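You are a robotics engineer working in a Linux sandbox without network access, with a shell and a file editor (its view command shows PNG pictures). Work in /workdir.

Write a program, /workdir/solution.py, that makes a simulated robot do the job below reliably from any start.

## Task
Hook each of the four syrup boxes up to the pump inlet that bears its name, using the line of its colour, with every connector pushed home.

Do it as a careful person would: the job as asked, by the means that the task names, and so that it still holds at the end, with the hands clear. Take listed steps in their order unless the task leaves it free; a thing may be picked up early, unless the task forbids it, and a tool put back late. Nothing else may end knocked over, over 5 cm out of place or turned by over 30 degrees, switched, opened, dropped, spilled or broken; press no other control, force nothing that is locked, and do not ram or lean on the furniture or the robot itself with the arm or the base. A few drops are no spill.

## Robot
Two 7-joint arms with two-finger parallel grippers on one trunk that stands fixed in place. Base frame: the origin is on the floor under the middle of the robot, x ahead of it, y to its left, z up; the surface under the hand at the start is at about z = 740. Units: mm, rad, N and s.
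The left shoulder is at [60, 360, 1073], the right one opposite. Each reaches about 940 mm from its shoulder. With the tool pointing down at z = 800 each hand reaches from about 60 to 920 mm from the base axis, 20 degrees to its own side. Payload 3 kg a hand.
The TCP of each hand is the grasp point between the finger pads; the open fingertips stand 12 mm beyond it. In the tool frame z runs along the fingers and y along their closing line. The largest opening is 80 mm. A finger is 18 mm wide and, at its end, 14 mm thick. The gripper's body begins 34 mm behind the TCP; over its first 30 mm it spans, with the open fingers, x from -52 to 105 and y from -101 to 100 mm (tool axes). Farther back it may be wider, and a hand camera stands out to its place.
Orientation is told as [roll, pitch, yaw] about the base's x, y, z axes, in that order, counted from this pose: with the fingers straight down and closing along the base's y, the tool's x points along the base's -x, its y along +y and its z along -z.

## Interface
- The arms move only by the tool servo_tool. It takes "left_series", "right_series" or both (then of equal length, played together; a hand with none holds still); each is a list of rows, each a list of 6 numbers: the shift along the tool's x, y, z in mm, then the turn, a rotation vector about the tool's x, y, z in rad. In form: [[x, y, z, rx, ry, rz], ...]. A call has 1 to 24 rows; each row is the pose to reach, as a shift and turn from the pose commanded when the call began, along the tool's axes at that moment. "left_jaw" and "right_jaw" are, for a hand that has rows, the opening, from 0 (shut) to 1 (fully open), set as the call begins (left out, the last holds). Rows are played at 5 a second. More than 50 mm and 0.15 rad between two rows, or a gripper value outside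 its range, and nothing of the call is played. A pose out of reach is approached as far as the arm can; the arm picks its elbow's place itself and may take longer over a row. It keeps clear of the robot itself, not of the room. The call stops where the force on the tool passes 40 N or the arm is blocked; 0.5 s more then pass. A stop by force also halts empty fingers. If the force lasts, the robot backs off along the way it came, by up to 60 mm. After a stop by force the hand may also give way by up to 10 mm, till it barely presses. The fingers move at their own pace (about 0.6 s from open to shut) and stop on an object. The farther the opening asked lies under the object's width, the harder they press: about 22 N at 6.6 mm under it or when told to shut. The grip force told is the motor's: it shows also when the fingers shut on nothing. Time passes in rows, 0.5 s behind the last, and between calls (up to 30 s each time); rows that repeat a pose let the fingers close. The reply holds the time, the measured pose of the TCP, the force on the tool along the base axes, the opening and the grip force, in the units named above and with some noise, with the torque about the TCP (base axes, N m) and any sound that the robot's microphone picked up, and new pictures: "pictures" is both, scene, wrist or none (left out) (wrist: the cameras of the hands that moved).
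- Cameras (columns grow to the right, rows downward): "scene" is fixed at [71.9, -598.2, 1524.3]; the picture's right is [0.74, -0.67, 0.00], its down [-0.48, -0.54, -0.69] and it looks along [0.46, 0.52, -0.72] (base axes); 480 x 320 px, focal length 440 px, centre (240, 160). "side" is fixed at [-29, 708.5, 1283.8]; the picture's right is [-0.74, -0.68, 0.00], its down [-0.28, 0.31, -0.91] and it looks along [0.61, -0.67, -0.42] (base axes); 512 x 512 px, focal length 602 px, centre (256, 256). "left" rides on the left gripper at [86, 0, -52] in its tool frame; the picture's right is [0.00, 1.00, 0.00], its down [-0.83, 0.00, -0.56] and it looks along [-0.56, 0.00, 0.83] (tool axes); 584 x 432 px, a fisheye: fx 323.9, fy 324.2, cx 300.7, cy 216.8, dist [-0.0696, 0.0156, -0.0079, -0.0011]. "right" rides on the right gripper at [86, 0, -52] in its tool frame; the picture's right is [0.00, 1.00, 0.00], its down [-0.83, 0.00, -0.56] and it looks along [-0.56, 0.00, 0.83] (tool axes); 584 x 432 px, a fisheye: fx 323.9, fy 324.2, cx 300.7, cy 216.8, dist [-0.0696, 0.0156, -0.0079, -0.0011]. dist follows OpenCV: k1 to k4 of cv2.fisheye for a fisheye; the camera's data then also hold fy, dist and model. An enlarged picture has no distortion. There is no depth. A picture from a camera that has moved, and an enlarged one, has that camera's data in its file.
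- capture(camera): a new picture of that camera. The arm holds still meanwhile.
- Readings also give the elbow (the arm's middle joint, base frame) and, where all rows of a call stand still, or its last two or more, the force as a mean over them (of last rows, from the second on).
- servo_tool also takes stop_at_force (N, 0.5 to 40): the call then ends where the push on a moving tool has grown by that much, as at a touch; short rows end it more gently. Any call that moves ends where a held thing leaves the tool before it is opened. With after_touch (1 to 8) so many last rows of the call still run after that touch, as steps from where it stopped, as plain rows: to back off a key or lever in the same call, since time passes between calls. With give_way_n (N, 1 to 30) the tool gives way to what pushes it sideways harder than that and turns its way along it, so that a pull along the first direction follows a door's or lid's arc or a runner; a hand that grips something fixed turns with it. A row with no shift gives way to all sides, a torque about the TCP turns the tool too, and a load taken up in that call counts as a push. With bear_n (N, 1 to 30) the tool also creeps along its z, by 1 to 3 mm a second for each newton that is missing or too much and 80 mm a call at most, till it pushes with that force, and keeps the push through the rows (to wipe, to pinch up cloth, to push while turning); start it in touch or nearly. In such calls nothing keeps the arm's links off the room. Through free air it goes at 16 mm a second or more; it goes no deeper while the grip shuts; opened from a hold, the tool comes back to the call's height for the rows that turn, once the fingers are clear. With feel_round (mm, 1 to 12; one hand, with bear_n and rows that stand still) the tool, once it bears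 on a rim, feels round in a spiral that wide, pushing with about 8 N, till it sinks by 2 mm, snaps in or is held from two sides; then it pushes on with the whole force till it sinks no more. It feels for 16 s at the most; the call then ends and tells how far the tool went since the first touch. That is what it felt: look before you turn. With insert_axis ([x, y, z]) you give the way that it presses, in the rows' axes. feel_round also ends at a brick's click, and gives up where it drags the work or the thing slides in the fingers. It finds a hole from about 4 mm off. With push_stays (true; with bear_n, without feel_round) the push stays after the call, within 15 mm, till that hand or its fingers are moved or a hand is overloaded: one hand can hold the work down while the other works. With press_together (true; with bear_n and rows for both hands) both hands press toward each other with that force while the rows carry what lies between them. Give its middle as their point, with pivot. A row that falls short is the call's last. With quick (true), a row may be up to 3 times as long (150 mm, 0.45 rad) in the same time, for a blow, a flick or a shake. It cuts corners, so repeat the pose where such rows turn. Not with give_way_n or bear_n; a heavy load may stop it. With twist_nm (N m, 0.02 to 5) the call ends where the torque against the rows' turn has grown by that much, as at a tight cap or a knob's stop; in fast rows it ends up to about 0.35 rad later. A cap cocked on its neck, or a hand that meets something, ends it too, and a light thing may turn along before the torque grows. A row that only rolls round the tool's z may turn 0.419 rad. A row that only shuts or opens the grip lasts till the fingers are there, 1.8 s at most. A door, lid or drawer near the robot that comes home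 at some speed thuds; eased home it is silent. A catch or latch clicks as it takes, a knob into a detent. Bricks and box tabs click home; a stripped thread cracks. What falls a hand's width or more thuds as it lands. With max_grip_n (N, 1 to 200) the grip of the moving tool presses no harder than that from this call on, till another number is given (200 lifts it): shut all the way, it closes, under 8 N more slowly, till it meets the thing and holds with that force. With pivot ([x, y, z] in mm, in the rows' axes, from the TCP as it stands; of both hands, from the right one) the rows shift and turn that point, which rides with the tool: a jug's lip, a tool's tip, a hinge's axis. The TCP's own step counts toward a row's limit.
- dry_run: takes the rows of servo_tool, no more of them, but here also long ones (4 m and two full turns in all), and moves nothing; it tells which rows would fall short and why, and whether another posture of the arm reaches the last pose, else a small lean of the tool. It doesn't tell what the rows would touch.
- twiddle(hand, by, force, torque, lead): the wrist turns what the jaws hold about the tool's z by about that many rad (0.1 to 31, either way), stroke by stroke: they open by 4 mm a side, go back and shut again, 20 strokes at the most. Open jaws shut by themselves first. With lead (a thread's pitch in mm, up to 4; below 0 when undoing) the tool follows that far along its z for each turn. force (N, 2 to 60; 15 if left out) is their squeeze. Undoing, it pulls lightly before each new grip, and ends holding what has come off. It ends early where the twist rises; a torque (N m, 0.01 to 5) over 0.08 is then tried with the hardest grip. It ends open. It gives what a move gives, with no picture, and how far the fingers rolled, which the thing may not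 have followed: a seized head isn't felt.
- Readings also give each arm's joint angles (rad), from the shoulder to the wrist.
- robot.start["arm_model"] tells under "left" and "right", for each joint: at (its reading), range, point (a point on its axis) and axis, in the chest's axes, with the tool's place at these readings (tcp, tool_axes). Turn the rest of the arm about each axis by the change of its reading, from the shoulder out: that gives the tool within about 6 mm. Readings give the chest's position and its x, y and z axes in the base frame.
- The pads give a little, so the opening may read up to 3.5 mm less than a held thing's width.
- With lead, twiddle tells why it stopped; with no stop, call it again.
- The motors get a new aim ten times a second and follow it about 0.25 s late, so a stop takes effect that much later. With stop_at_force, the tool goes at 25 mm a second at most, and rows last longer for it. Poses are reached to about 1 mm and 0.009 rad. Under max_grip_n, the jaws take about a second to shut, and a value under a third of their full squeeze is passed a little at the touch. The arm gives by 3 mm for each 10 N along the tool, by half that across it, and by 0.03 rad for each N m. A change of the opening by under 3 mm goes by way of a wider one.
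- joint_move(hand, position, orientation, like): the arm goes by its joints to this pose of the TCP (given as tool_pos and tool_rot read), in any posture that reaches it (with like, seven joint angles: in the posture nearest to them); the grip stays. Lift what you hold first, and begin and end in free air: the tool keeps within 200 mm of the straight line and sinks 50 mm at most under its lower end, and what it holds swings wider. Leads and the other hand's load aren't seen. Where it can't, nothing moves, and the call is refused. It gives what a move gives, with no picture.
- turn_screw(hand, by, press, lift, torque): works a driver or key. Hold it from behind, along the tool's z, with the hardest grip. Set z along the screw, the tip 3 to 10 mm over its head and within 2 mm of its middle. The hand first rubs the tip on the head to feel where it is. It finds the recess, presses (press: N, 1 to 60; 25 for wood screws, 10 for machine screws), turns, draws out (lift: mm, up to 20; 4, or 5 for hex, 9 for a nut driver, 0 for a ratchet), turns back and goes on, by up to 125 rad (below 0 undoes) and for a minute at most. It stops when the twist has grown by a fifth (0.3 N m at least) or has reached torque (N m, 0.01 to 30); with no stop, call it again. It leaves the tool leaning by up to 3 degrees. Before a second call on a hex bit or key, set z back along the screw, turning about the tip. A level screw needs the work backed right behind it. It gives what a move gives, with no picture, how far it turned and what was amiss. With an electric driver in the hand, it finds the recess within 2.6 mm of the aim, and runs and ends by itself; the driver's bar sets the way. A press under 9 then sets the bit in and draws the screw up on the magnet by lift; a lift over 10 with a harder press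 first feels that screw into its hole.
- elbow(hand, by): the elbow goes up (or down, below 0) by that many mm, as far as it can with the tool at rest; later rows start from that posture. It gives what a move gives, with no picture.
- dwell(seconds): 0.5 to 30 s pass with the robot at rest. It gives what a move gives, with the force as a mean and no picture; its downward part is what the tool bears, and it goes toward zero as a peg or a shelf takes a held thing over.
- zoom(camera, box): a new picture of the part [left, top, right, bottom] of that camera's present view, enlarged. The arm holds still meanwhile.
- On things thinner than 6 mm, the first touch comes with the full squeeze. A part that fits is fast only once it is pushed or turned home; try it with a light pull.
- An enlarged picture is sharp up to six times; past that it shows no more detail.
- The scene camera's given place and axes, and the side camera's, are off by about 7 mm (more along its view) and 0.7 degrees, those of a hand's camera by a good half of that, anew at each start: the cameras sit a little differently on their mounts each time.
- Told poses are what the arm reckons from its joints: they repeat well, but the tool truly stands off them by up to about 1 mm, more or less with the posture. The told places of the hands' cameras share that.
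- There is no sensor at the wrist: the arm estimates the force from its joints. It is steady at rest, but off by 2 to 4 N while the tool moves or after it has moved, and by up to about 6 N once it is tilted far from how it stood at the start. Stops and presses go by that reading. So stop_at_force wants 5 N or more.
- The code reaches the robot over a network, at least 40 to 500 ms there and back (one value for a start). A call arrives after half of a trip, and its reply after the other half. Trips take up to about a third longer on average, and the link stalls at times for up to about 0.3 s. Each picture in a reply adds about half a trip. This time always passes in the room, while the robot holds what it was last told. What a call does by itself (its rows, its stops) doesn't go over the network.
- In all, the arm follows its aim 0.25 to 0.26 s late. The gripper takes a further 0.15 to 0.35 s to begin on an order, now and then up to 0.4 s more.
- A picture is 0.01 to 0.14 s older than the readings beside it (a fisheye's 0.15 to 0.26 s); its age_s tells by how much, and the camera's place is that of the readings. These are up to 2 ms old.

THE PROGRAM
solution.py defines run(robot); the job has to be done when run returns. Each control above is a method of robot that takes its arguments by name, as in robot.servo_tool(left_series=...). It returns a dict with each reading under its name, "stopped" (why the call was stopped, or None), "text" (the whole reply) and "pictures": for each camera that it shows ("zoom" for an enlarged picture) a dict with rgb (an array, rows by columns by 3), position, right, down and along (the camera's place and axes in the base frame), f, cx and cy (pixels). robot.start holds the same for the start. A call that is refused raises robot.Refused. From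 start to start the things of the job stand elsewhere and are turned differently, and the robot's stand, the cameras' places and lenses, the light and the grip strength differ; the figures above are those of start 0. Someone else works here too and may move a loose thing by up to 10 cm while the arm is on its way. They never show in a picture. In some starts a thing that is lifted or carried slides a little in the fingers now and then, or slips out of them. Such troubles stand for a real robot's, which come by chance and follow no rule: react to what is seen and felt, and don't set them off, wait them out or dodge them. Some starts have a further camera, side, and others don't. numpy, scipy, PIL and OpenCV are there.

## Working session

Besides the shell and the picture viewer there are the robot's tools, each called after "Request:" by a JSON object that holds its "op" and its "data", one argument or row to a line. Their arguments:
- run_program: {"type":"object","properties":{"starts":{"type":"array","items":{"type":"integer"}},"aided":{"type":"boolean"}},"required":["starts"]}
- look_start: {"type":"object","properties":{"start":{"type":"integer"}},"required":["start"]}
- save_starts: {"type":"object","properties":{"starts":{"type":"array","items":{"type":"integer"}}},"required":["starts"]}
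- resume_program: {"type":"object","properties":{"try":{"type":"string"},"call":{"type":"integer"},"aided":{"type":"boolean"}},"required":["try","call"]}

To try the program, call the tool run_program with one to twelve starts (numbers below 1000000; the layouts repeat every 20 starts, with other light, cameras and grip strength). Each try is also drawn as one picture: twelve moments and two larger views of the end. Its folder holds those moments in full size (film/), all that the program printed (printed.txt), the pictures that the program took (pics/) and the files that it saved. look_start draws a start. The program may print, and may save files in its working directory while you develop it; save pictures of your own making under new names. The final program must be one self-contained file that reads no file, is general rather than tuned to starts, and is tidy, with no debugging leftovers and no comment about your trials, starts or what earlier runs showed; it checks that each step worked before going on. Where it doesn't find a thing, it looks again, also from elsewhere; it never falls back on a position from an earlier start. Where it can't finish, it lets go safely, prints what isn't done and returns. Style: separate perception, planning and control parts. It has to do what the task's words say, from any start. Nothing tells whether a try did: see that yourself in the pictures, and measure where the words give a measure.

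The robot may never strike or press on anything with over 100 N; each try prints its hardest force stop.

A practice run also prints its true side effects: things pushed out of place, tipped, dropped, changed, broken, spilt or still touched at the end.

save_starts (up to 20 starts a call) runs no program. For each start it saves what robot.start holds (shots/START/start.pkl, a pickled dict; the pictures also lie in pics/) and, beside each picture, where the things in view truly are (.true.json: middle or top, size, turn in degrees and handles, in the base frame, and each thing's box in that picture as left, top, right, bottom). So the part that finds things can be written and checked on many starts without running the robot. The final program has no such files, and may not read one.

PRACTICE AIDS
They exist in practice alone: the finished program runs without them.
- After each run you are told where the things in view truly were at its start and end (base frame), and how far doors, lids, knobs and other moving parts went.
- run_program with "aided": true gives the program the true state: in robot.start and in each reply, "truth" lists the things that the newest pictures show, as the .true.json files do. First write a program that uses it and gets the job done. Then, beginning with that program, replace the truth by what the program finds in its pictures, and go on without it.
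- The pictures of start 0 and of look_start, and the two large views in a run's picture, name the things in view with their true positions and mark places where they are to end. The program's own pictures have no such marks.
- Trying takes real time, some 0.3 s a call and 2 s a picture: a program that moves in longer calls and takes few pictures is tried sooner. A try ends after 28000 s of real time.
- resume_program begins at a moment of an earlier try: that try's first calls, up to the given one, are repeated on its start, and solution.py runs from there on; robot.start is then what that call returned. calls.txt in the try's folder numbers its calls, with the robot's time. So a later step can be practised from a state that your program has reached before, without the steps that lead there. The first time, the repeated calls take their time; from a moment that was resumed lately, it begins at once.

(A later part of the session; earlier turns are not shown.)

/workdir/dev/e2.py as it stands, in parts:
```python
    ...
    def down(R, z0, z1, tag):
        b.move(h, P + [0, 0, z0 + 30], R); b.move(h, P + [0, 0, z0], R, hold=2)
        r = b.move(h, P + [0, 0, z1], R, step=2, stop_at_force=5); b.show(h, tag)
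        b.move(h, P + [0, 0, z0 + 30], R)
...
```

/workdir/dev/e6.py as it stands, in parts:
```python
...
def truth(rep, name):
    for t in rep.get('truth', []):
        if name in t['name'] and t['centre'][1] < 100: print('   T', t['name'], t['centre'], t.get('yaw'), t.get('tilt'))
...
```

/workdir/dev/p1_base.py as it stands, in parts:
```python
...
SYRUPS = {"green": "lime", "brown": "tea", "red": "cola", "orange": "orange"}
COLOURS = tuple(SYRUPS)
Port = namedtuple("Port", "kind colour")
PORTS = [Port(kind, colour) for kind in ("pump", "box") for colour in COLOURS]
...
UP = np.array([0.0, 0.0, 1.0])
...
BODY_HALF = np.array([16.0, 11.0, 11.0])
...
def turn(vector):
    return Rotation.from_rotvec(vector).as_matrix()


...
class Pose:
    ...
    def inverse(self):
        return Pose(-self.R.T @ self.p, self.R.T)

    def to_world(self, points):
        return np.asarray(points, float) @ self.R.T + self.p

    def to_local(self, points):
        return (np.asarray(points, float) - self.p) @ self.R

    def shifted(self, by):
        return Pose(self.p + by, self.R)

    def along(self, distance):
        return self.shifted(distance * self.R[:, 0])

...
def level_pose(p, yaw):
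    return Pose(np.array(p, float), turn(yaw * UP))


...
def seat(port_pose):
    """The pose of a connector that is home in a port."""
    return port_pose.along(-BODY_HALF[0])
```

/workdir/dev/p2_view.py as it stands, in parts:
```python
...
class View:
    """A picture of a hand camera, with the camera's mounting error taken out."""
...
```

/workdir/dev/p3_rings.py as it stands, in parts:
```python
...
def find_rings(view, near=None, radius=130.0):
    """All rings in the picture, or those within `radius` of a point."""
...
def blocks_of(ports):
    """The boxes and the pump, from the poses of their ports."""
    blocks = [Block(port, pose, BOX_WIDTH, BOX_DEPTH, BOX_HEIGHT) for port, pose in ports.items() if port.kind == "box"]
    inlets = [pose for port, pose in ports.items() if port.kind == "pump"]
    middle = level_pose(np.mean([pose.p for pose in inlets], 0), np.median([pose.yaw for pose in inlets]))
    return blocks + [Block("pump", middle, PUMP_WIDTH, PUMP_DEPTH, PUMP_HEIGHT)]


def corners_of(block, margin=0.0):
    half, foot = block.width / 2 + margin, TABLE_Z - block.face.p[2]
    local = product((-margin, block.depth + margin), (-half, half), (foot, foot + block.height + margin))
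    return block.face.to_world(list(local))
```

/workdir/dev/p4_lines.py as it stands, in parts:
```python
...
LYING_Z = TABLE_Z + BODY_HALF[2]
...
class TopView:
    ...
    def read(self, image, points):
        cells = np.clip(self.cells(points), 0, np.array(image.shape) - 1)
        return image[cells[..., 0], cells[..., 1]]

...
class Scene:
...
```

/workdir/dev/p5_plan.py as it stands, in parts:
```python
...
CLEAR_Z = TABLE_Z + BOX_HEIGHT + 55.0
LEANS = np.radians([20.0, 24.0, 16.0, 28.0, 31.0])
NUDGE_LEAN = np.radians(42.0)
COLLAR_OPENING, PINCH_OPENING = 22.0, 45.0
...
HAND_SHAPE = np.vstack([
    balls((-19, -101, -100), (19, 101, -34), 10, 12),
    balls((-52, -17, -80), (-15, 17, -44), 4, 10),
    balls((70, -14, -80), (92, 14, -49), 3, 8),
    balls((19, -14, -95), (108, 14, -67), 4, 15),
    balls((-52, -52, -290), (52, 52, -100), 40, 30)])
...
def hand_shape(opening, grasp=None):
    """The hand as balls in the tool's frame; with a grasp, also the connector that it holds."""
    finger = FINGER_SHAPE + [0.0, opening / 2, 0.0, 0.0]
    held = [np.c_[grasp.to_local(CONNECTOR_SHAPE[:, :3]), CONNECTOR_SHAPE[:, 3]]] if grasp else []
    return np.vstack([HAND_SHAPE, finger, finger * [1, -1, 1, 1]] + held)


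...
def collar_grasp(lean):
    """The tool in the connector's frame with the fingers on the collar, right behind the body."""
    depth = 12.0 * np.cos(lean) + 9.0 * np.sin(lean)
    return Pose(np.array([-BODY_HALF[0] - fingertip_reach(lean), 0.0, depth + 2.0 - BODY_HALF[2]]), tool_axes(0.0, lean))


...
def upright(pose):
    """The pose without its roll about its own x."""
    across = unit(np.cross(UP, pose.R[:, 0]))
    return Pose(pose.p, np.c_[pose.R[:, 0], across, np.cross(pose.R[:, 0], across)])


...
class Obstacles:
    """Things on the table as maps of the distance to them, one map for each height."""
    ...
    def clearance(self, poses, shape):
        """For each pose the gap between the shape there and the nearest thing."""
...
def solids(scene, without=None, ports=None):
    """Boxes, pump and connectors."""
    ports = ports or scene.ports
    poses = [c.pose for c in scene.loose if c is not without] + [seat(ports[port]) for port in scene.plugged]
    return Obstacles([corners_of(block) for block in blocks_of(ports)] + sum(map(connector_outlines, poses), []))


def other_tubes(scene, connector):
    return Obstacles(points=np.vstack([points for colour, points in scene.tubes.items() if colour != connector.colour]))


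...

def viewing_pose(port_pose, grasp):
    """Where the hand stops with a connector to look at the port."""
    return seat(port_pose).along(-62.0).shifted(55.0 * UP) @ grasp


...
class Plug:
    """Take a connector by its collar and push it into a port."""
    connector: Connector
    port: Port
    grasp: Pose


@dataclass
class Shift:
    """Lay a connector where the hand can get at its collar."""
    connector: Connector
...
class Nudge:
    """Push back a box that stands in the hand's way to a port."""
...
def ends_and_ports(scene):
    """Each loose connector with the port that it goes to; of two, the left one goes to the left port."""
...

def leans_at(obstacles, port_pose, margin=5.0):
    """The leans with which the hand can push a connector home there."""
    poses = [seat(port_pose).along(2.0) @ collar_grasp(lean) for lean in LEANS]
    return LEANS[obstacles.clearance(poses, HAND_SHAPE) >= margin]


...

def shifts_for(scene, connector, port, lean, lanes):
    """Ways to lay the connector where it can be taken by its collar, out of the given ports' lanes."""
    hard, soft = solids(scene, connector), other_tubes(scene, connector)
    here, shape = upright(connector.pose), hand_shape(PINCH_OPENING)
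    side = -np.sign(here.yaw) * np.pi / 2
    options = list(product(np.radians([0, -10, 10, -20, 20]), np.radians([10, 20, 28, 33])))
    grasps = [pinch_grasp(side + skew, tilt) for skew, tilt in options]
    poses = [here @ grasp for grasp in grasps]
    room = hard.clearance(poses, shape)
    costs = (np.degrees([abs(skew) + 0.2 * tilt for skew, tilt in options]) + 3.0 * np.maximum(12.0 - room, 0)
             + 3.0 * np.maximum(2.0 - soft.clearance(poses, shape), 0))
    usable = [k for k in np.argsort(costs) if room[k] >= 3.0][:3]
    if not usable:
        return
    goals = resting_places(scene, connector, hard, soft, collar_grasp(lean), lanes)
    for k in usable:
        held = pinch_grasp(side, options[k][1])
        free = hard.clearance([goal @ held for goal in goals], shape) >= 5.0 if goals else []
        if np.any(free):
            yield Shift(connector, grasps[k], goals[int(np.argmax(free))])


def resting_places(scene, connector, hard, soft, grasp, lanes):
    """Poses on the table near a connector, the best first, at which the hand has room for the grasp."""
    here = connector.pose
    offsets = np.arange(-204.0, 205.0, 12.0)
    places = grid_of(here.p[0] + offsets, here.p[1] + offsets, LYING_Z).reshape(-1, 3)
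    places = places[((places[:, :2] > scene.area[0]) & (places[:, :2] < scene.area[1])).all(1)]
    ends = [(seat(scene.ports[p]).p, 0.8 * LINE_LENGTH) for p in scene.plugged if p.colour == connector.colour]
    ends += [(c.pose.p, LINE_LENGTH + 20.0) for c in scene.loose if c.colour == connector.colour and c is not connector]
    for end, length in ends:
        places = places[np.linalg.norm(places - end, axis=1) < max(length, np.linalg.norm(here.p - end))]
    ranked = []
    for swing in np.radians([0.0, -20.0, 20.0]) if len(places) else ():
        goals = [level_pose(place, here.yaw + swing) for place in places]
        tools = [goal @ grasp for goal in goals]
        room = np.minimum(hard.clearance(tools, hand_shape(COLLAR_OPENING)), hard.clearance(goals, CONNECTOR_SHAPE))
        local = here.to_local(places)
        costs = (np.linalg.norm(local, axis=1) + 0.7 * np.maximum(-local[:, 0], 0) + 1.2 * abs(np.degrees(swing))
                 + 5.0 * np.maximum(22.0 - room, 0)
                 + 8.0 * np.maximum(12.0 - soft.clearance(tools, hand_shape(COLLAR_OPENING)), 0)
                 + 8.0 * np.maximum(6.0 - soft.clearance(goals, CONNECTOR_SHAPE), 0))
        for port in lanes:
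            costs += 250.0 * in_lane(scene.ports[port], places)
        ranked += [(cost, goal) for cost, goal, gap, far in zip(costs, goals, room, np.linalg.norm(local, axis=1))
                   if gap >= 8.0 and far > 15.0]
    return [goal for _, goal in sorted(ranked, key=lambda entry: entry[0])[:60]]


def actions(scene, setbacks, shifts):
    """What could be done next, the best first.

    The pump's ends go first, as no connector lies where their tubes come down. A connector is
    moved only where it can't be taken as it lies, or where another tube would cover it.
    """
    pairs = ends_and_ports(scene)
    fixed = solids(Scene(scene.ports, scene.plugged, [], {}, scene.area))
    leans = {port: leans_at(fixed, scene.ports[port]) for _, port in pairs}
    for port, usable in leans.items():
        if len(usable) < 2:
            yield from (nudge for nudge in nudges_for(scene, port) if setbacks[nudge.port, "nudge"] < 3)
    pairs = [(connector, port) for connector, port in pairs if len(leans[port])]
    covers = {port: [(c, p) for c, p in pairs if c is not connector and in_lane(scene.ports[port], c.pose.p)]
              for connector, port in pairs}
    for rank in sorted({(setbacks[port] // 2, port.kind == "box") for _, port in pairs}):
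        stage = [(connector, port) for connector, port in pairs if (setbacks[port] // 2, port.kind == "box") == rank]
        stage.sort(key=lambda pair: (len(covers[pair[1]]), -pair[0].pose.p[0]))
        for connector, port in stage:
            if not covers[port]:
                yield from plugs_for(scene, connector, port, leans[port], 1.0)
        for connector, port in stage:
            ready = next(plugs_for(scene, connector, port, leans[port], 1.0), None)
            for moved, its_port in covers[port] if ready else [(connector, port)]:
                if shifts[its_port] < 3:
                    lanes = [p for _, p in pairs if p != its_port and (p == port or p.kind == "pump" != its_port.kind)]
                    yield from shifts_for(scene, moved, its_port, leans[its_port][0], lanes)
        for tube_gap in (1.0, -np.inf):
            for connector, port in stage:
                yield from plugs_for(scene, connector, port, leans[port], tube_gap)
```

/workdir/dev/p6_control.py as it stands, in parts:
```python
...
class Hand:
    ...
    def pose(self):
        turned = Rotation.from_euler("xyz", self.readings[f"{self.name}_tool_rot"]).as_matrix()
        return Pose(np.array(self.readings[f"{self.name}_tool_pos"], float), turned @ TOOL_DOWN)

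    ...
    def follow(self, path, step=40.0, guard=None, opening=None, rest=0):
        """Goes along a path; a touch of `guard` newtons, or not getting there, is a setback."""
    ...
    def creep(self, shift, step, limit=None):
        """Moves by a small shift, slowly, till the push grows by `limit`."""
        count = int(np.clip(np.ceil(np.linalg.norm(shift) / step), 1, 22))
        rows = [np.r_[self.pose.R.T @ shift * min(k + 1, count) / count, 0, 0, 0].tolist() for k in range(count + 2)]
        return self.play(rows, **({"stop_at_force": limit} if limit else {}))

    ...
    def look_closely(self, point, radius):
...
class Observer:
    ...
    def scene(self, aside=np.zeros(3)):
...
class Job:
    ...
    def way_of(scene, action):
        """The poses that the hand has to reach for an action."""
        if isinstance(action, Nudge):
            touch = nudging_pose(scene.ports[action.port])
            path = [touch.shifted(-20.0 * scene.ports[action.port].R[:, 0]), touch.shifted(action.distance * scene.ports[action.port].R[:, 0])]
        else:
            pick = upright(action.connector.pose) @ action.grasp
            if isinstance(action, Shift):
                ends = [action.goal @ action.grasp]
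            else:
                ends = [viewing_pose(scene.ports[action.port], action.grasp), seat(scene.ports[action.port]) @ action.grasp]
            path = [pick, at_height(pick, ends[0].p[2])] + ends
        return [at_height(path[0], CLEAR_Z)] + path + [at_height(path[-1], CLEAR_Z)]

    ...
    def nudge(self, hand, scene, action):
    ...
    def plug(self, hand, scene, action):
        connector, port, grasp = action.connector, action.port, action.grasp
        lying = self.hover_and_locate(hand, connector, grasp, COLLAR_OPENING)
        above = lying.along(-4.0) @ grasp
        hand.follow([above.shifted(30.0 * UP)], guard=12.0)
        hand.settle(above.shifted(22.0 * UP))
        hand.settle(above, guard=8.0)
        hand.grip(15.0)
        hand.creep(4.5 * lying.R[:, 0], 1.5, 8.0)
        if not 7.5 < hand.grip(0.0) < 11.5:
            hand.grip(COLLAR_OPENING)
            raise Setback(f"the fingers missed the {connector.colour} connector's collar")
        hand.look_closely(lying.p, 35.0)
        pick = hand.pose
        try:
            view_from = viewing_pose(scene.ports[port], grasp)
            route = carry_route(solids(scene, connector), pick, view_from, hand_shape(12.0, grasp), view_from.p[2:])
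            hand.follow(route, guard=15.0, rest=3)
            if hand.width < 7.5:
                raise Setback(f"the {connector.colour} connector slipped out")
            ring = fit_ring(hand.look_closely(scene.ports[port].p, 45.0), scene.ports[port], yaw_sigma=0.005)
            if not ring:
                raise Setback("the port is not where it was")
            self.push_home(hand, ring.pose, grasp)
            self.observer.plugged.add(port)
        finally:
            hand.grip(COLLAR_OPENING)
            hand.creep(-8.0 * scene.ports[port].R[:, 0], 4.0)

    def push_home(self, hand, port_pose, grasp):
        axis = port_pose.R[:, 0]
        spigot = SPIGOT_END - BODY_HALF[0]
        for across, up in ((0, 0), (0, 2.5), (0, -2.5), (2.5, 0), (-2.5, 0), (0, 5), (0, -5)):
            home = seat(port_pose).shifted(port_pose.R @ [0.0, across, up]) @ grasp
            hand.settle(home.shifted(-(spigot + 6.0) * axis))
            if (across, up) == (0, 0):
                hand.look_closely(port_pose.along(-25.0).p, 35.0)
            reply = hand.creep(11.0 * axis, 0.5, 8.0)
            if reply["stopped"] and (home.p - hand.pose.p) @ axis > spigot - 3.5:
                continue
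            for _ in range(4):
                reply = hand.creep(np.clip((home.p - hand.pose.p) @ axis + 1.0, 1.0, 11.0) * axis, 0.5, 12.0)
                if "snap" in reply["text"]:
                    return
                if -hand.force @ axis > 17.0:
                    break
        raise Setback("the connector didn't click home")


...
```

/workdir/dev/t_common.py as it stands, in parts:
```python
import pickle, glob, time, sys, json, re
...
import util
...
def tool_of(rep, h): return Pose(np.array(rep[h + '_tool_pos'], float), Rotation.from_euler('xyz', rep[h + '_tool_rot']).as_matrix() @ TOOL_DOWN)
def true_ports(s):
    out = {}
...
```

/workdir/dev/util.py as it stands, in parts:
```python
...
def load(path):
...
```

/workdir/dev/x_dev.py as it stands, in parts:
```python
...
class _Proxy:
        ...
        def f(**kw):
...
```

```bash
_LOG = []; _LINES = []; _T = [0.0]
def _fmt(x):
    if isinstance(x, Pose): return 'P(%.1f %.1f %.1f y%.1f p%.1f)' % (*x.p, np.degrees(x.yaw), np.degrees(np.arcsin(x.R[2, 0])))
    if isinstance(x, (Connector, Plug, Shift, Nudge)): return type(x).__name__ + '(' + ' '.join(_fmt(v) for v in vars(x).values()) + ')'
    if isinstance(x, Port): return x.kind + ':' + x.colour
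    if isinstance(x, Ring): return 'Ring(%s s%.2f)' % (_fmt(x.pose), x.support)
    if isinstance(x, Hand): return x.name
    if isinstance(x, Scene): return 'Scene(' + '; '.join(c.colour + ' ' + _fmt(c.pose) for c in x.loose) + ')'
    if isinstance(x, (tuple, list)): return '[' + ' '.join(_fmt(v) for v in x[:8]) + ']'
    if isinstance(x, View): return 'view'
    if isinstance(x, float): return '%.2f' % x
    return str(x)[:80]
def _note(*a): _LINES.append('%3d ' % len(_LOG) + ' '.join(str(x) for x in a))
class _Proxy:
    def __init__(s, r): s.r = r; s.start = r.start; s.Refused = r.Refused
    def __getattr__(s, name):
        def f(**kw):
            rep = getattr(s.r, name)(**kw)
            _LOG.append((name, kw, {k: ({c: {a: b for a, b in p.items() if a != 'rgb'} for c, p in v.items()} if k == 'pictures' else v) for k, v in rep.items()}))
            h = 'left' if 'left_series' in kw or kw.get('hand') == 'left' else 'right'
            if name == 'dry_run': _note('  dry', h, rep['text'][:230])
            elif h + '_tool_pos' in rep:
                _note('  %s %s t%.0f n%d' % (name[:5], h[0], rep['time'], len(kw.get(h + '_series', []))), {k: (round(v, 2) if isinstance(v, float) else v) for k, v in kw.items() if 'series' not in k and k not in ('like', 'position', 'orientation', 'insert_axis')} or '', 'p', np.array(rep[h + '_tool_pos']), 'r', np.degrees(rep[h + '_tool_rot']), 'F', np.array(rep[h + '_contact_force']), 'w', rep[h + '_grip_width'], ('HEARD ' + str(rep['heard'])) if rep.get('heard') else '', ('STOP ' + rep['stopped'][:110]) if rep['stopped'] else '')
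            else: _note('  ' + name, kw)
            return rep
        return f
def _trace(owner, name, show=lambda a: ''):
    f = getattr(owner, name) if owner else globals()[name]
    def g(*a, **k):
        try: r = f(*a, **k)
        except Setback as e: _note(name, 'SETBACK', e); raise
        _note(name, show(a), '->', _fmt(r)); return r
    setattr(owner, name, g) if owner else globals().__setitem__(name, g)
for _o, _n in ((Job, 'choose'), (Observer, 'scene'), (Job, 'plug'), (Job, 'shift'), (Job, 'nudge'), (Job, 'hover_and_locate'), (None, 'fit_connector')): _trace(_o, _n)
_trace(None, 'fit_mount'); _trace(Job, 'push_home', lambda a: _fmt(a[2]))
_sv = Observer.survey
def _survey(s):
    r = _sv(s); _note('ports', '; '.join(_fmt(k) + ' ' + _fmt(v) for k, v in s.ports.items())); return r
Observer.survey = _survey
_fb = Observer.find_box
def _find_box(s, hand, port):
    old = s.ports[port]; r = _fb(s, hand, port); _note('find_box', _fmt(port), _fmt(old), '->', _fmt(s.ports[port])); return r
Observer.find_box = _find_box
_run = run
def run(robot):
    t0 = _time.time()
    try: _run(_Proxy(robot))
    except Exception:
        _note(_tb.format_exc()); print(_tb.format_exc()[-900:])
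    finally:
        _note('real %.0f s' % (_time.time() - t0))
        if not getattr(robot, 'replay', False):
            _pk.dump((robot.start, _LOG), open('log.pkl', 'wb')); open('trace.txt', 'w').write('\n'.join(_LINES) + '\n')
E
cat > build.sh <<'E'
#!/bin/sh
# build.sh [final]
cd /workdir/dev
if [ "$1" = final ]; then cat p[0-9]*.py > ../solution.py; else cat p[0-9]*.py x_dev.py > ../solution.py; fi
python3 -c "import ast;ast.parse(open('../solution.py').read())"
E
chmod +x build.sh; ./build.sh
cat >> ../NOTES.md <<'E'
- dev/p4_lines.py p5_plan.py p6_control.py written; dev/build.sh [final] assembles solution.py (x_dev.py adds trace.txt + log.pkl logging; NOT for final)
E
cat > t11.py <<'E'
from t_common import *
C=pickle.load(open('cal009.pkl','rb'))
exec(open('x_dev.py').read().split('def _note')[0])
for s in (0,1,2,3,5,9,14,17):
    V=survey_views(s,'009'); M,W,P=C[s]; tp=true_ports(s)
    ports={Port(*k):level_pose(*v) for k,v in P.items()}
    for c in COLOURS: ports[Port('box',c)]=level_pose([*tp[SYRUPS[c]][0][:2],790],np.radians(tp[SYRUPS[c]][1]))
    B=blocks_of(ports); fx=B[-1].face.p[0]; tubes={c:[] for c in COLOURS}; loose=[]
    for h,v in V[:2]:
        v=View(v.picture,v.tool,M[h],W[h])
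        tv=TopView(v,np.arange(fx-380,fx+60),np.arange(0,700.) if h=='left' else np.arange(-700,0.),B)
        for c in COLOURS:
            tubes[c].append(tube_heights(v,tv.tube_points(c),[])); loose+=[(round(sc,1),k) for sc,k in tv.connectors(c)]
    print(s,sorted(float(a) for a,_ in loose))
    loose=[k for sc,k in loose if sc>1.9]
    pl=np.array([c.pose.p[:2] for c in loose]+[p.p[:2] for p in ports.values()])
    sc=Scene(ports,set(),loose,{c:np.vstack(t) for c,t in tubes.items()},np.array([pl.min(0)-[0,60],pl.max(0)+[0,60]]))
    t0=time.time(); fixed=solids(Scene(ports,set(),[],{},None))
    print('   leans',{_fmt(p):np.degrees(leans_at(fixed,ports[p])).tolist() for p in PORTS if len(leans_at(fixed,ports[p]))<5})
    seen=set()
    for a in actions(sc,Counter(),Counter()):
        key=(type(a),getattr(a,'connector',None) or a.port)
        if key not in seen: print('   ',_fmt(a))
        seen.add(key)
        if len(seen)>4: break
    print('   %.1fs'%(time.time()-t0))
E
python3 t11.py
```

```text
/dev/vda        252G  1.7G   80G   3% /
0 [0.8, 1.1, 1.2, 1.3, 1.4, 1.7, 1.9, 2.1, 2.1, 2.4, 2.4, 2.4, 2.4, 2.5, 2.5, 2.5]
   leans {'pump:green': [], 'pump:orange': [28.0, 31.0], 'box:red': [20.0, 24.000000000000004, 28.0, 31.0]}
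    Nudge(box:orange 14.00)
    Plug(Connector(orange P(381.9 192.0 751.0 y99.0 p0.0)) pump:orange P(-29.6 0.0 5.8 y180.0 p-28.0))
    Shift(Connector(red P(544.9 -231.0 751.0 y-81.0 p0.0)) P(-0.0 -3.0 17.2 y-90.0 p-10.0) P(496.9 -243.0 751.0 y-81.0 p0.0))
    Shift(Connector(brown P(492.9 220.0 751.0 y93.0 p0.0)) P(-0.0 3.0 17.2 y90.0 p-10.0) P(504.9 232.0 751.0 y93.0 p0.0))
    Plug(Connector(brown P(492.9 220.0 751.0 y93.0 p0.0)) pump:brown P(-28.6 0.0 5.4 y180.0 p-20.0))
   1.4s
1 [2.4, 2.4, 2.4, 2.5, 2.5, 2.5, 2.5]
   leans {'pump:green': [20.0, 24.000000000000004, 28.0, 31.0], 'box:green': [20.0, 24.000000000000004, 28.0, 31.0], 'box:brown': []}
    Nudge(box:orange 46.00)
    Plug(Connector(red P(331.7 -287.0 751.0 y-90.0 p0.0)) pump:red P(-28.6 0.0 5.4 y180.0 p-20.0))
    Shift(Connector(brown P(480.7 251.0 751.0 y87.0 p0.0)) P(-0.0 6.0 16.4 y90.0 p-20.0) P(408.7 251.0 751.0 y87.0 p0.0))
    Shift(Connector(green P(438.7 -100.0 751.0 y-93.0 p0.0)) P(-0.0 -3.0 17.2 y-90.0 p-10.0) P(426.7 -88.0 751.0 y-73.0 p0.0))
    Shift(Connector(green P(466.7 487.0 751.0 y87.0 p0.0)) P(-0.0 6.0 16.4 y90.0 p-20.0) P(406.7 367.0 751.0 y87.0 p0.0))
   1.4s
2 [1.6, 1.8, 2.4, 2.4, 2.4, 2.5, 2.5, 2.5, 2.5, 2.5]
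   leans {'pump:green': [], 'pump:brown': [28.0, 31.0], 'box:brown': [], 'box:orange': [20.0, 24.000000000000004, 28.0, 31.0]}
    Nudge(box:orange 18.00)
    Plug(Connector(brown P(431.0 136.0 751.0 y93.0 p0.0)) pump:brown P(-29.6 0.0 5.8 y180.0 p-28.0))
    Plug(Connector(orange P(422.0 329.0 751.0 y81.0 p0.0)) pump:orange P(-28.6 0.0 5.4 y180.0 p-20.0))
    Plug(Connector(red P(366.0 -390.0 751.0 y-90.0 p0.0)) pump:red P(-28.6 0.0 5.4 y180.0 p-20.0))
    Plug(Connector(orange P(319.0 -248.0 751.0 y-102.0 p0.0)) box:orange P(-28.6 0.0 5.4 y180.0 p-20.0))
   0.7s
3 [0.8, 2.4, 2.4, 2.4, 2.4, 2.4, 2.5, 2.5, 2.5]
   leans {'pump:green': [24.000000000000004, 28.0, 31.0], 'pump:orange': [], 'box:green': [20.0, 24.000000000000004, 28.0, 31.0], 'box:brown': [20.0, 24.000000000000004, 28.0, 31.0], 'box:red': [20.0, 24.000000000000004, 28.0, 31.0]}
    Nudge(box:green 14.00)
    Plug(Connector(brown P(461.8 342.0 751.0 y87.0 p0.0)) pump:brown P(-28.6 0.0 5.4 y180.0 p-20.0))
    Plug(Connector(red P(428.8 -113.0 751.0 y-84.0 p0.0)) pump:red P(-28.6 0.0 5.4 y180.0 p-20.0))
    Shift(Connector(green P(512.8 -298.0 751.0 y-90.0 p0.0)) P(-0.0 -3.0 17.2 y-90.0 p-10.0) P(476.8 -214.0 751.0 y-90.0 p0.0))
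    Plug(Connector(red P(391.8 473.0 751.0 y93.0 p0.0)) box:red P(-29.1 0.0 5.6 y180.0 p-24.0))
   0.9s
5 [1.1, 2.4, 2.5, 2.5, 2.5, 2.5, 2.5, 2.5, 2.5]
   leans {'pump:orange': [], 'box:green': [20.0, 24.000000000000004, 28.0, 31.0], 'box:red': []}
    Nudge(box:green 26.00)
    Plug(Connector(brown P(493.1 198.0 751.0 y93.0 p0.0)) pump:brown P(-28.6 0.0 5.4 y180.0 p-20.0))
    Plug(Connector(red P(412.1 -125.0 751.0 y-102.0 p0.0)) pump:red P(-28.6 0.0 5.4 y180.0 p-20.0))
    Shift(Connector(green P(575.1 -233.0 751.0 y-84.0 p0.0)) P(-0.0 -3.0 17.2 y-90.0 p-10.0) P(467.1 -245.0 751.0 y-84.0 p0.0))
    Shift(Connector(green P(564.1 352.0 751.0 y81.0 p0.0)) P(-0.0 8.2 15.5 y90.0 p-28.0) P(456.1 364.0 751.0 y81.0 p0.0))
   1.3s
9 [0.9, 1.2, 2.3, 2.4, 2.5, 2.5, 2.5, 2.5, 2.5, 2.5]
   leans {'pump:green': [20.0, 24.000000000000004, 28.0, 31.0], 'pump:brown': [20.0, 24.000000000000004, 28.0, 31.0], 'pump:orange': [], 'box:red': [], 'box:orange': [20.0, 24.000000000000004, 28.0, 31.0]}
    Nudge(box:green 30.00)
    Plug(Connector(green P(523.5 -368.0 751.0 y-57.0 p0.0)) pump:green P(-28.6 0.0 5.4 y180.0 p-20.0))
    Shift(Connector(brown P(489.5 227.0 751.0 y99.0 p0.0)) P(-0.0 3.0 17.2 y90.0 p-10.0) P(441.5 239.0 751.0 y99.0 p0.0))
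    Shift(Connector(red P(442.5 -277.0 751.0 y-81.0 p0.0)) P(-0.0 -3.0 17.2 y-90.0 p-10.0) P(514.5 -277.0 751.0 y-81.0 p0.0))
    Plug(Connector(red P(442.5 -277.0 751.0 y-81.0 p0.0)) pump:red P(-28.6 0.0 5.4 y180.0 p-20.0))
   1.1s
14 [1.4, 1.6, 2.3, 2.4, 2.4, 2.4, 2.4, 2.5, 2.5, 2.5]
   leans {'pump:green': [], 'box:green': [20.0, 24.000000000000004, 28.0, 31.0], 'box:brown': [], 'box:red': [20.0, 24.000000000000004, 28.0, 31.0]}
    Nudge(box:orange 14.00)
    Plug(Connector(brown P(426.9 237.0 751.0 y117.0 p0.0)) pump:brown P(-28.6 0.0 5.4 y180.0 p-20.0))
    Plug(Connector(red P(383.9 -119.0 751.0 y-84.0 p0.0)) pump:red P(-28.6 0.0 5.4 y180.0 p-20.0))
    Plug(Connector(orange P(294.9 220.0 751.0 y99.0 p0.0)) pump:orange P(-28.6 0.0 5.4 y180.0 p-20.0))
    Shift(Connector(red P(383.9 -119.0 751.0 y-84.0 p0.0)) P(-0.0 -3.0 17.2 y-90.0 p-10.0) P(383.9 -83.0 751.0 y-84.0 p0.0))
   0.8s
17 [2.4, 2.4, 2.4, 2.4, 2.5, 2.5, 2.5]
   leans {'pump:red': [20.0, 24.000000000000004, 28.0, 31.0], 'pump:orange': [31.0], 'box:green': [20.0, 24.000000000000004, 28.0, 31.0], 'box:red': [31.0], 'box:orange': []}
    Nudge(box:green 10.00)
    Nudge(box:brown 18.00)
    Plug(Connector(brown P(364.9 355.0 751.0 y90.0 p0.0)) pump:brown P(-28.6 0.0 5.4 y180.0 p-20.0))
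    Plug(Connector(red P(340.9 -312.0 751.0 y-90.0 p0.0)) pump:red P(-28.6 0.0 5.4 y180.0 p-20.0))
    Shift(Connector(green P(486.9 -148.0 751.0 y-90.0 p0.0)) P(-1.7 -9.4 14.7 y-100.0 p-33.0) P(438.9 -112.0 751.0 y-70.0 p0.0))
   0.5s
```

```bash
cd /workdir/dev && cat > t12.py <<'E'
from t_common import *
import os
def layout(s):
    tp=true_ports(s); T=util.truth(s)
    ports={Port('box',c):level_pose([*tp[SYRUPS[c]][0][:2],790],np.radians(tp[SYRUPS[c]][1])) for c in COLOURS}
    cy=np.mean([t['centre'][1] for t in T if 'box' in t['name']]); cy=min((-67,-17,33,83),key=lambda c:abs(c-cy))
    fx=PUMPX[s]
    for c,o in zip(('green','brown','red','orange'),(-90,-30,30,90)): ports[Port('pump',c)]=level_pose([fx,cy+o,790],0)
    return ports
if os.path.exists('pumpx.pkl'): PUMPX=pickle.load(open('pumpx.pkl','rb'))
else:
    PUMPX={}
    for s in range(20):
        st=pickle.load(open(f'/workdir/shots/{s}/start.pkl','rb')); xs=[]
        for cam in ('left','right','side'):
            v=View(st['pictures'][cam],tool_of(st,cam if cam!='side' else 'left'))
            if cam=='side': v.past_hand=lambda p:np.ones(p.shape[:-1],bool)
            xs+=[r.pose.p[0] for r in find_rings(v) if r.backing[0]<1.6*r.backing[2] and r.rgb.max()>1.4*r.rgb.min()]
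        bx=np.mean([p[0][0] for p in true_ports(s).values()])
        PUMPX[s]=min((535,585,635,685),key=lambda x:abs(x-(np.median(xs) if xs else bx+25))); print(s,np.round(xs),round(bx),PUMPX[s])
    pickle.dump(PUMPX,open('pumpx.pkl','wb'))
if __name__=='__main__':
  def tool(port,lean,roll,flip=False):
    g=collar_grasp(np.radians(lean))
    if flip: g=Pose(g.p,g.R@turn(np.pi*UP))
    return seat(port).along(1.5)@Pose(np.zeros(3),turn([np.radians(roll),0,0]))@g
  OPT={'A':[(31,0,0)],'B20':[(31,r,0) for r in (-20,-10,0,10,20)],'B30':[(31,r,0) for r in (-30,-20,-10,0,10,20,30)],'B40':[(l,r,0) for l in (24,31) for r in (-40,-30,-20,-10,0,10,20,30,40)],'D45':[(45,0,1)],'D50':[(50,0,1)],'D50r':[(50,r,1) for r in (-20,-10,0,10,20)]}
  for s in range(20):
    ports=layout(s); cache={}
    def obst(box,d):
        if (box,d) not in cache: cache[box,d]=Obstacles([corners_of(b) for b in blocks_of({**ports,box:ports[box].along(d)}) if b.name==box])
        return cache[box,d]
    out=[]
    for port in PORTS:
        for box in PORTS[4:]:
            if box==port or np.linalg.norm(ports[box].p-ports[port].p)>260: continue
            need={}
            for k,o in OPT.items():
                poses=[tool(ports[port],*a) for a in o]
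                need[k]=next((d for d in range(0,90,3) if obst(box,d).clearance(poses,HAND_SHAPE).max()>=4),99)
            if need['A']: out.append('%s:%s<%s '%(port.kind[0],port.colour[:3],box.colour[:3])+'/'.join(str(v) for v in need.values()))
    print(s,' | '.join(out))
E
python3 t12.py 2>&1 | grep -v Warn
```

```text
0 [683. 687. 687. 687. 687. 692. 692. 693. 691.] 657 685
1 [536. 536. 537. 531. 531. 531. 531. 412. 621.] 518 535
2 [588. 588. 588. 589. 385. 345.] 554 585
3 [637. 638. 637. 639. 627. 626. 626. 341. 366.] 595 635
4 [530. 530. 531. 530.] 493 535
5 [632. 633. 633. 632. 634. 634. 635. 635. 623. 623. 623. 623.] 611 635
6 [638. 637. 638. 636. 635. 635. 636. 636. 513. 375.] 615 635
7 [631. 631. 631. 631. 628. 629. 629.] 602 635
8 [636. 636. 635. 637. 636. 635. 636. 636. 628. 628. 628. 628.] 613 635
9 [639. 630. 629. 629. 629. 620. 619. 618. 617.] 614 635
10 [529. 529. 530. 399.] 518 535
11 [586. 586. 586. 582. 582. 579. 579. 579. 579.] 578 585
12 [532. 533. 533. 533. 532. 532. 532. 532. 532.] 518 535
13 [536. 536. 535. 535.] 524 535
14 [587. 587. 587. 582. 582. 370. 448. 343. 581. 582.] 554 585
15 [680. 680. 680. 681. 688. 688. 687. 687. 666. 665. 664. 662.] 666 685
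16 [626. 625. 625. 624. 484.] 611 635
17 [534. 534. 534. 536. 536. 536. 537. 546. 546. 547. 360. 547.] 504 535
18 [632. 633. 633. 632. 629. 628. 629. 628. 641. 641. 449. 409.] 604 635
19 [581. 580. 581. 580. 592. 592. 593. 591.] 565 585
0 p:gre<ora 3/3/3/0/0/0/0
1 b:bro<ora 36/24/0/0/24/21/15
2 p:gre<ora 9/3/0/0/0/0/0 | b:bro<ora 69/45/0/0/60/57/42
3 p:ora<gre 3/0/0/0/0/0/0
4 b:gre<red 30/24/0/0/18/15/12 | b:ora<bro 30/27/0/0/18/15/15
5 p:ora<gre 9/6/0/0/0/0/0 | b:red<gre 15/0/0/0/6/3/0
6 b:bro<ora 24/6/0/0/15/15/0 | b:red<gre 15/0/0/0/9/6/0
7 p:gre<ora 6/6/3/0/0/0/0
8 
9 p:ora<gre 15/15/12/0/6/3/3 | b:red<gre 21/0/0/0/9/6/0
10 
11 
12 
13 
14 p:gre<ora 6/3/3/0/0/0/0 | b:bro<ora 15/0/0/0/3/0/0
15 
16 p:ora<gre 6/3/0/0/0/0/0
17 b:ora<bro 6/0/0/0/0/0/0
18 p:ora<gre 12/12/0/0/0/0/0
19 
```

```bash
cd /workdir/dev
python3 - <<'E'
s=open('p5_plan.py').read()
s=s.replace("NUDGE_LEAN =","ROLLS = np.radians(np.arange(-40.0, 41.0, 5.0))\nNUDGE_LEAN =")
s=s.replace('''def viewing_pose(port_pose, grasp):
    """Where the hand stops with a connector to look at the port."""
    return seat(port_pose).along(-62.0).shifted(55.0 * UP) @ grasp
''','''def rolled_seat(port_pose, roll):
    return seat(port_pose) @ Pose(np.zeros(3), turn([roll, 0.0, 0.0]))


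def viewing_pose(home, grasp):
    """Where the hand stops with a connector to look at the port."""
    return home.along(-62.0).shifted(55.0 * home.R[:, 2]) @ grasp
''')
s=s.replace('''    port: Port
    grasp: Pose


@dataclass
class Shift''','''    port: Port
    grasp: Pose
    roll: float


@dataclass
class Shift''')
a=s.index("def leans_at("); b=s.index("def shifts_for(")
s=s[:a]+'''Entry = namedtuple("Entry", "cost lean roll poses")


def entries(obstacles, port_pose, margin=4.0):
    """For each lean that allows it, the best roll with which the hand can push a connector home."""
    found = []
    for lean in LEANS:
        ways = [[rolled_seat(port_pose, roll).along(depth) @ collar_grasp(lean) for depth in (1.5, -20.0)] for roll in ROLLS]
        room = obstacles.clearance(sum(ways, []), HAND_SHAPE).reshape(-1, 2).min(1)
        costs = np.degrees(np.abs(ROLLS) + 0.8 * abs(lean - LEANS[0])) + 2.5 * np.maximum(11.0 - room, 0)
        best = int(np.argmin(np.where(room >= margin, costs, np.inf)))
        if room[best] >= margin:
            found.append(Entry(costs[best], lean, ROLLS[best], ways[best]))
    return sorted(found, key=lambda entry: entry.cost)


def nudges_for(scene, port):
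    """The shortest pushes of one box that let the hand at a port."""
    nudges = []
    for box in (box for box in PORTS if box.kind == "box" and box != port):
        if np.linalg.norm(scene.ports[box].p - scene.ports[port].p) < 280.0:
            for distance in (8.0, 16.0, 24.0, 32.0, 40.0, 60.0, 80.0, 110.0):
                moved = {**scene.ports, box: scene.ports[box].along(distance)}
                if entries(solids(Scene(moved, scene.plugged, [], {}, scene.area)), scene.ports[port], 7.0):
                    nudges.append(Nudge(box, distance))
                    break
    return sorted(nudges, key=lambda nudge: nudge.distance)


def in_the_way(port_pose, entry, places):
    """Whether connectors at these places lie under the hand at a port, or where the tube will come down."""
    local = port_pose.to_local(places)
    in_lane = (local[:, 0] > -290.0) & (np.abs(local[:, 1]) < 50.0 - 0.08 * local[:, 0])
    hand = np.vstack([np.c_[pose.to_world(HAND_SHAPE[:, :3]), HAND_SHAPE[:, 3]] for pose in entry.poses])
    low = hand[hand[:, 2] - hand[:, 3] < LYING_Z + BODY_HALF[2] + 6.0]
    return in_lane | (np.linalg.norm(places[:, None, :2] - low[:, :2], axis=-1) < low[:, 3] + 36.0).any(1)


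def plugs_for(scene, connector, port, tube_gap):
    hard, soft = solids(scene, connector), other_tubes(scene, connector)
    shape = hand_shape(COLLAR_OPENING)
    for entry in entries(hard, scene.ports[port]):
        grasp = collar_grasp(entry.lean)
        poses = [upright(connector.pose).along(back) @ grasp for back in (0.0, -4.0)]
        if hard.clearance(poses, shape).min() >= 4.0 and soft.clearance(poses, shape).min() >= tube_gap:
            yield Plug(connector, port, grasp, entry.roll)


'''+s[b:]
s=s.replace('''def shifts_for(scene, connector, port, lean, lanes):
    """Ways to lay the connector where it can be taken by its collar, out of the given ports' lanes."""''','''def shifts_for(scene, connector, lean, lanes):
    """Ways to lay the connector where it can be taken by its collar, out of the way of the given entries."""''')
s=s.replace('''        for port in lanes:
            costs += 250.0 * in_lane(scene.ports[port], places)''','''        for port, entry in lanes.items():
            costs += 250.0 * in_the_way(scene.ports[port], entry, places)''')
a=s.index("def actions(")
s=s[:a]+'''def actions(scene, setbacks, shifts):
    """What could be done next, the best first.

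    The pump's ends go before the boxes' ends, as hardly a connector lies where their tubes come
    down. Ports at which the hand has to roll go before their neighbours. A connector is shifted only
    where it can't be taken as it lies, or where it is in the way.
    """
    fixed = solids(Scene(scene.ports, scene.plugged, [], {}, scene.area))
    ends, best = {}, {}
    for connector, port in ends_and_ports(scene):
        options = entries(fixed, scene.ports[port])
        if options:
            ends[port], best[port] = connector, options[0]
        else:
            yield from (nudge for nudge in nudges_for(scene, port) if setbacks[nudge.port, "nudge"] < 3)
    rank = {port: (setbacks[port] // 2, port.kind == "box", -round(abs(np.degrees(best[port].roll)) / 20)) for port in ends}
    hindered_by = {port: [other for other in ends if other != port
                          and in_the_way(scene.ports[port], best[port], ends[other].pose.p[None])[0]] for port in ends}
    for level in sorted(set(rank.values())):
        stage = sorted((port for port in ends if rank[port] == level), key=lambda p: (len(hindered_by[p]), -ends[p].pose.p[0]))
        for port in stage:
            if not hindered_by[port]:
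                yield from plugs_for(scene, ends[port], port, 1.0)
        for port in stage:
            for moved in hindered_by[port] or [port]:
                if shifts[moved] < 3:
                    lanes = {other: best[other] for other in ends if other != moved and (other == port or rank[other] < rank[moved])}
                    yield from shifts_for(scene, ends[moved], best[moved].lean, lanes)
        for tube_gap, port in product((1.0, -np.inf), stage):
            yield from plugs_for(scene, ends[port], port, tube_gap)
'''
open('p5_plan.py','w').write(s)
s=open('p6_control.py').read()
s=s.replace('''                ends = [viewing_pose(scene.ports[action.port], action.grasp), seat(scene.ports[action.port]) @ action.grasp]
''','''                home = rolled_seat(scene.ports[action.port], action.roll)
                ends = [viewing_pose(home, action.grasp), home @ action.grasp]
''')
s=s.replace("view_from = viewing_pose(scene.ports[port], grasp)","view_from = viewing_pose(rolled_seat(scene.ports[port], action.roll), grasp)")
s=s.replace("self.push_home(hand, ring.pose, grasp)","self.push_home(hand, rolled_seat(ring.pose, action.roll), grasp)")
s=s.replace('''            hand.creep(-8.0 * scene.ports[port].R[:, 0], 4.0)
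''','''            held = hand.pose @ grasp.inverse()
            hand.follow([held.along(-8.0) @ grasp, held.along(-12.0).shifted(30.0 * held.R[:, 2]) @ grasp], step=8.0)
''')
s=s.replace('''    def push_home(self, hand, port_pose, grasp):
        axis = port_pose.R[:, 0]''','''    def push_home(self, hand, seated, grasp):
        axis = seated.R[:, 0]''')
s=s.replace("home = seat(port_pose).shifted(port_pose.R @ [0.0, across, up]) @ grasp","home = seated.shifted(seated.R @ [0.0, across, up]) @ grasp")
s=s.replace("hand.look_closely(port_pose.along(-25.0).p, 35.0)","hand.look_closely(seated.along(-10.0).p, 35.0)")
open('p6_control.py','w').write(s)
E
cat > t13.py <<'E'
from t12 import *
for s in range(20):
    ports=layout(s); plugged=set(); out=[]
    while len(plugged)<8:
        fixed=solids(Scene(ports,plugged,[],{},None)); E={p:entries(fixed,ports[p]) for p in PORTS if p not in plugged}
        p=min(E,key=lambda p:(p.kind=='box',-round(abs(np.degrees(E[p][0].roll))/20) if E[p] else -9))
        plugged.add(p)
        if not E[p]: out.append('%s:%s NONE'%(p.kind[0],p.colour[:3]))
        elif E[p][0].cost>0: out.append('%s:%s %.0f/%.0f(%.0f)'%(p.kind[0],p.colour[:3],np.degrees(E[p][0].lean),np.degrees(E[p][0].roll),fixed.clearance(E[p][0].poses,HAND_SHAPE).min()))
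    print(s,' '.join(out))
E
python3 t13.py; ./build.sh
```

```text
0 p:gre 31/-40(7) p:bro 20/0(9) p:red 24/0(15) p:ora 31/0(7) b:bro 24/0(14) b:red 24/0(14) b:ora 24/0(16)
1 p:gre 24/0(11) p:bro 24/0(16) p:red 24/0(16) p:ora 24/0(16) b:bro 20/30(10) b:gre 24/0(14) b:red 24/0(16) b:ora 24/0(14)
2 p:gre 31/-30(5) p:bro 31/0(11) p:ora 24/0(14) b:bro 20/30(10) b:gre 24/0(15) b:red 20/0(10) b:ora 24/0(14)
3 p:ora 20/25(9) p:gre 31/0(11) b:gre 20/0(10) b:bro 24/0(14) b:red 24/0(14) b:ora 24/0(15)
4 p:gre 24/0(16) p:bro 24/0(16) p:red 24/0(16) p:ora 24/0(16) b:ora 24/-35(12) b:gre 20/30(10) b:bro 24/0(16) b:red 24/0(14)
5 p:ora 20/35(11) b:red 24/-25(12) b:gre 24/0(14) b:ora 24/0(15)
6 p:gre 31/0(8) p:ora 24/0(11) b:bro 24/35(13) b:red 24/-25(11) b:gre 20/0(11) b:ora 24/0(14)
7 p:gre 31/-40(7) p:bro 20/0(10) p:ora 31/0(5) b:bro 24/20(13) b:gre 24/0(14) b:ora 24/0(15)
8 p:gre 31/0(10) p:ora 31/0(10) b:bro 28/0(12) b:red 24/0(14) b:ora 24/0(14)
9 p:ora 20/40(11) b:red 20/-25(10) b:gre 24/0(15) b:ora 24/0(14)
10 p:gre 24/0(16) p:bro 24/0(16) p:red 24/0(16) p:ora 24/0(16) b:gre 24/0(14) b:bro 24/0(14) b:red 24/0(14) b:ora 20/0(11)
11 b:bro 24/0(14) b:red 24/0(14)
12 p:gre 24/0(16) p:bro 24/0(16) p:red 24/0(16) p:ora 24/0(16) b:bro 24/0(14) b:red 24/0(15) b:ora 24/0(14)
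13 p:gre 24/0(16) p:bro 24/0(16) p:red 24/0(16) p:ora 24/0(16) b:gre 24/0(16) b:bro 24/0(14) b:red 24/0(16) b:ora 24/0(14)
14 p:gre 31/-40(11) b:bro 20/15(9) b:gre 24/0(14) b:red 20/0(10) b:ora 24/0(15)
15 p:gre 31/0(10) p:bro 24/0(16) p:red 24/0(16) p:ora 24/0(16) b:gre 20/0(10) b:bro 24/0(12) b:red 20/0(10) b:ora 24/0(14)
16 p:ora 31/40(10) p:red 20/0(11) b:gre 20/0(10) b:bro 20/0(10) b:ora 24/0(15)
17 p:gre 24/0(16) p:bro 24/0(16) p:red 24/0(16) p:ora 31/0(4) b:ora 24/-20(12) b:gre 24/0(14) b:bro 24/0(16) b:red 31/-10(11)
18 p:ora 20/35(11) b:gre 24/0(15) b:bro 24/0(15) b:red 31/0(11) b:ora 20/0(10)
19 p:gre 24/0(14) b:gre 24/0(14) b:bro 24/0(12) b:red 24/0(14) b:ora 20/0(11)
```

```bash
cd /workdir/dev && sed -i 's/LEANS = np.radians(\[20.0, 24.0, 16.0, 28.0, 31.0\])/LEANS = np.radians([23.0, 19.0, 27.0, 15.0, 31.0])/' p5_plan.py && ./build.sh
```

```text
(no output)
```

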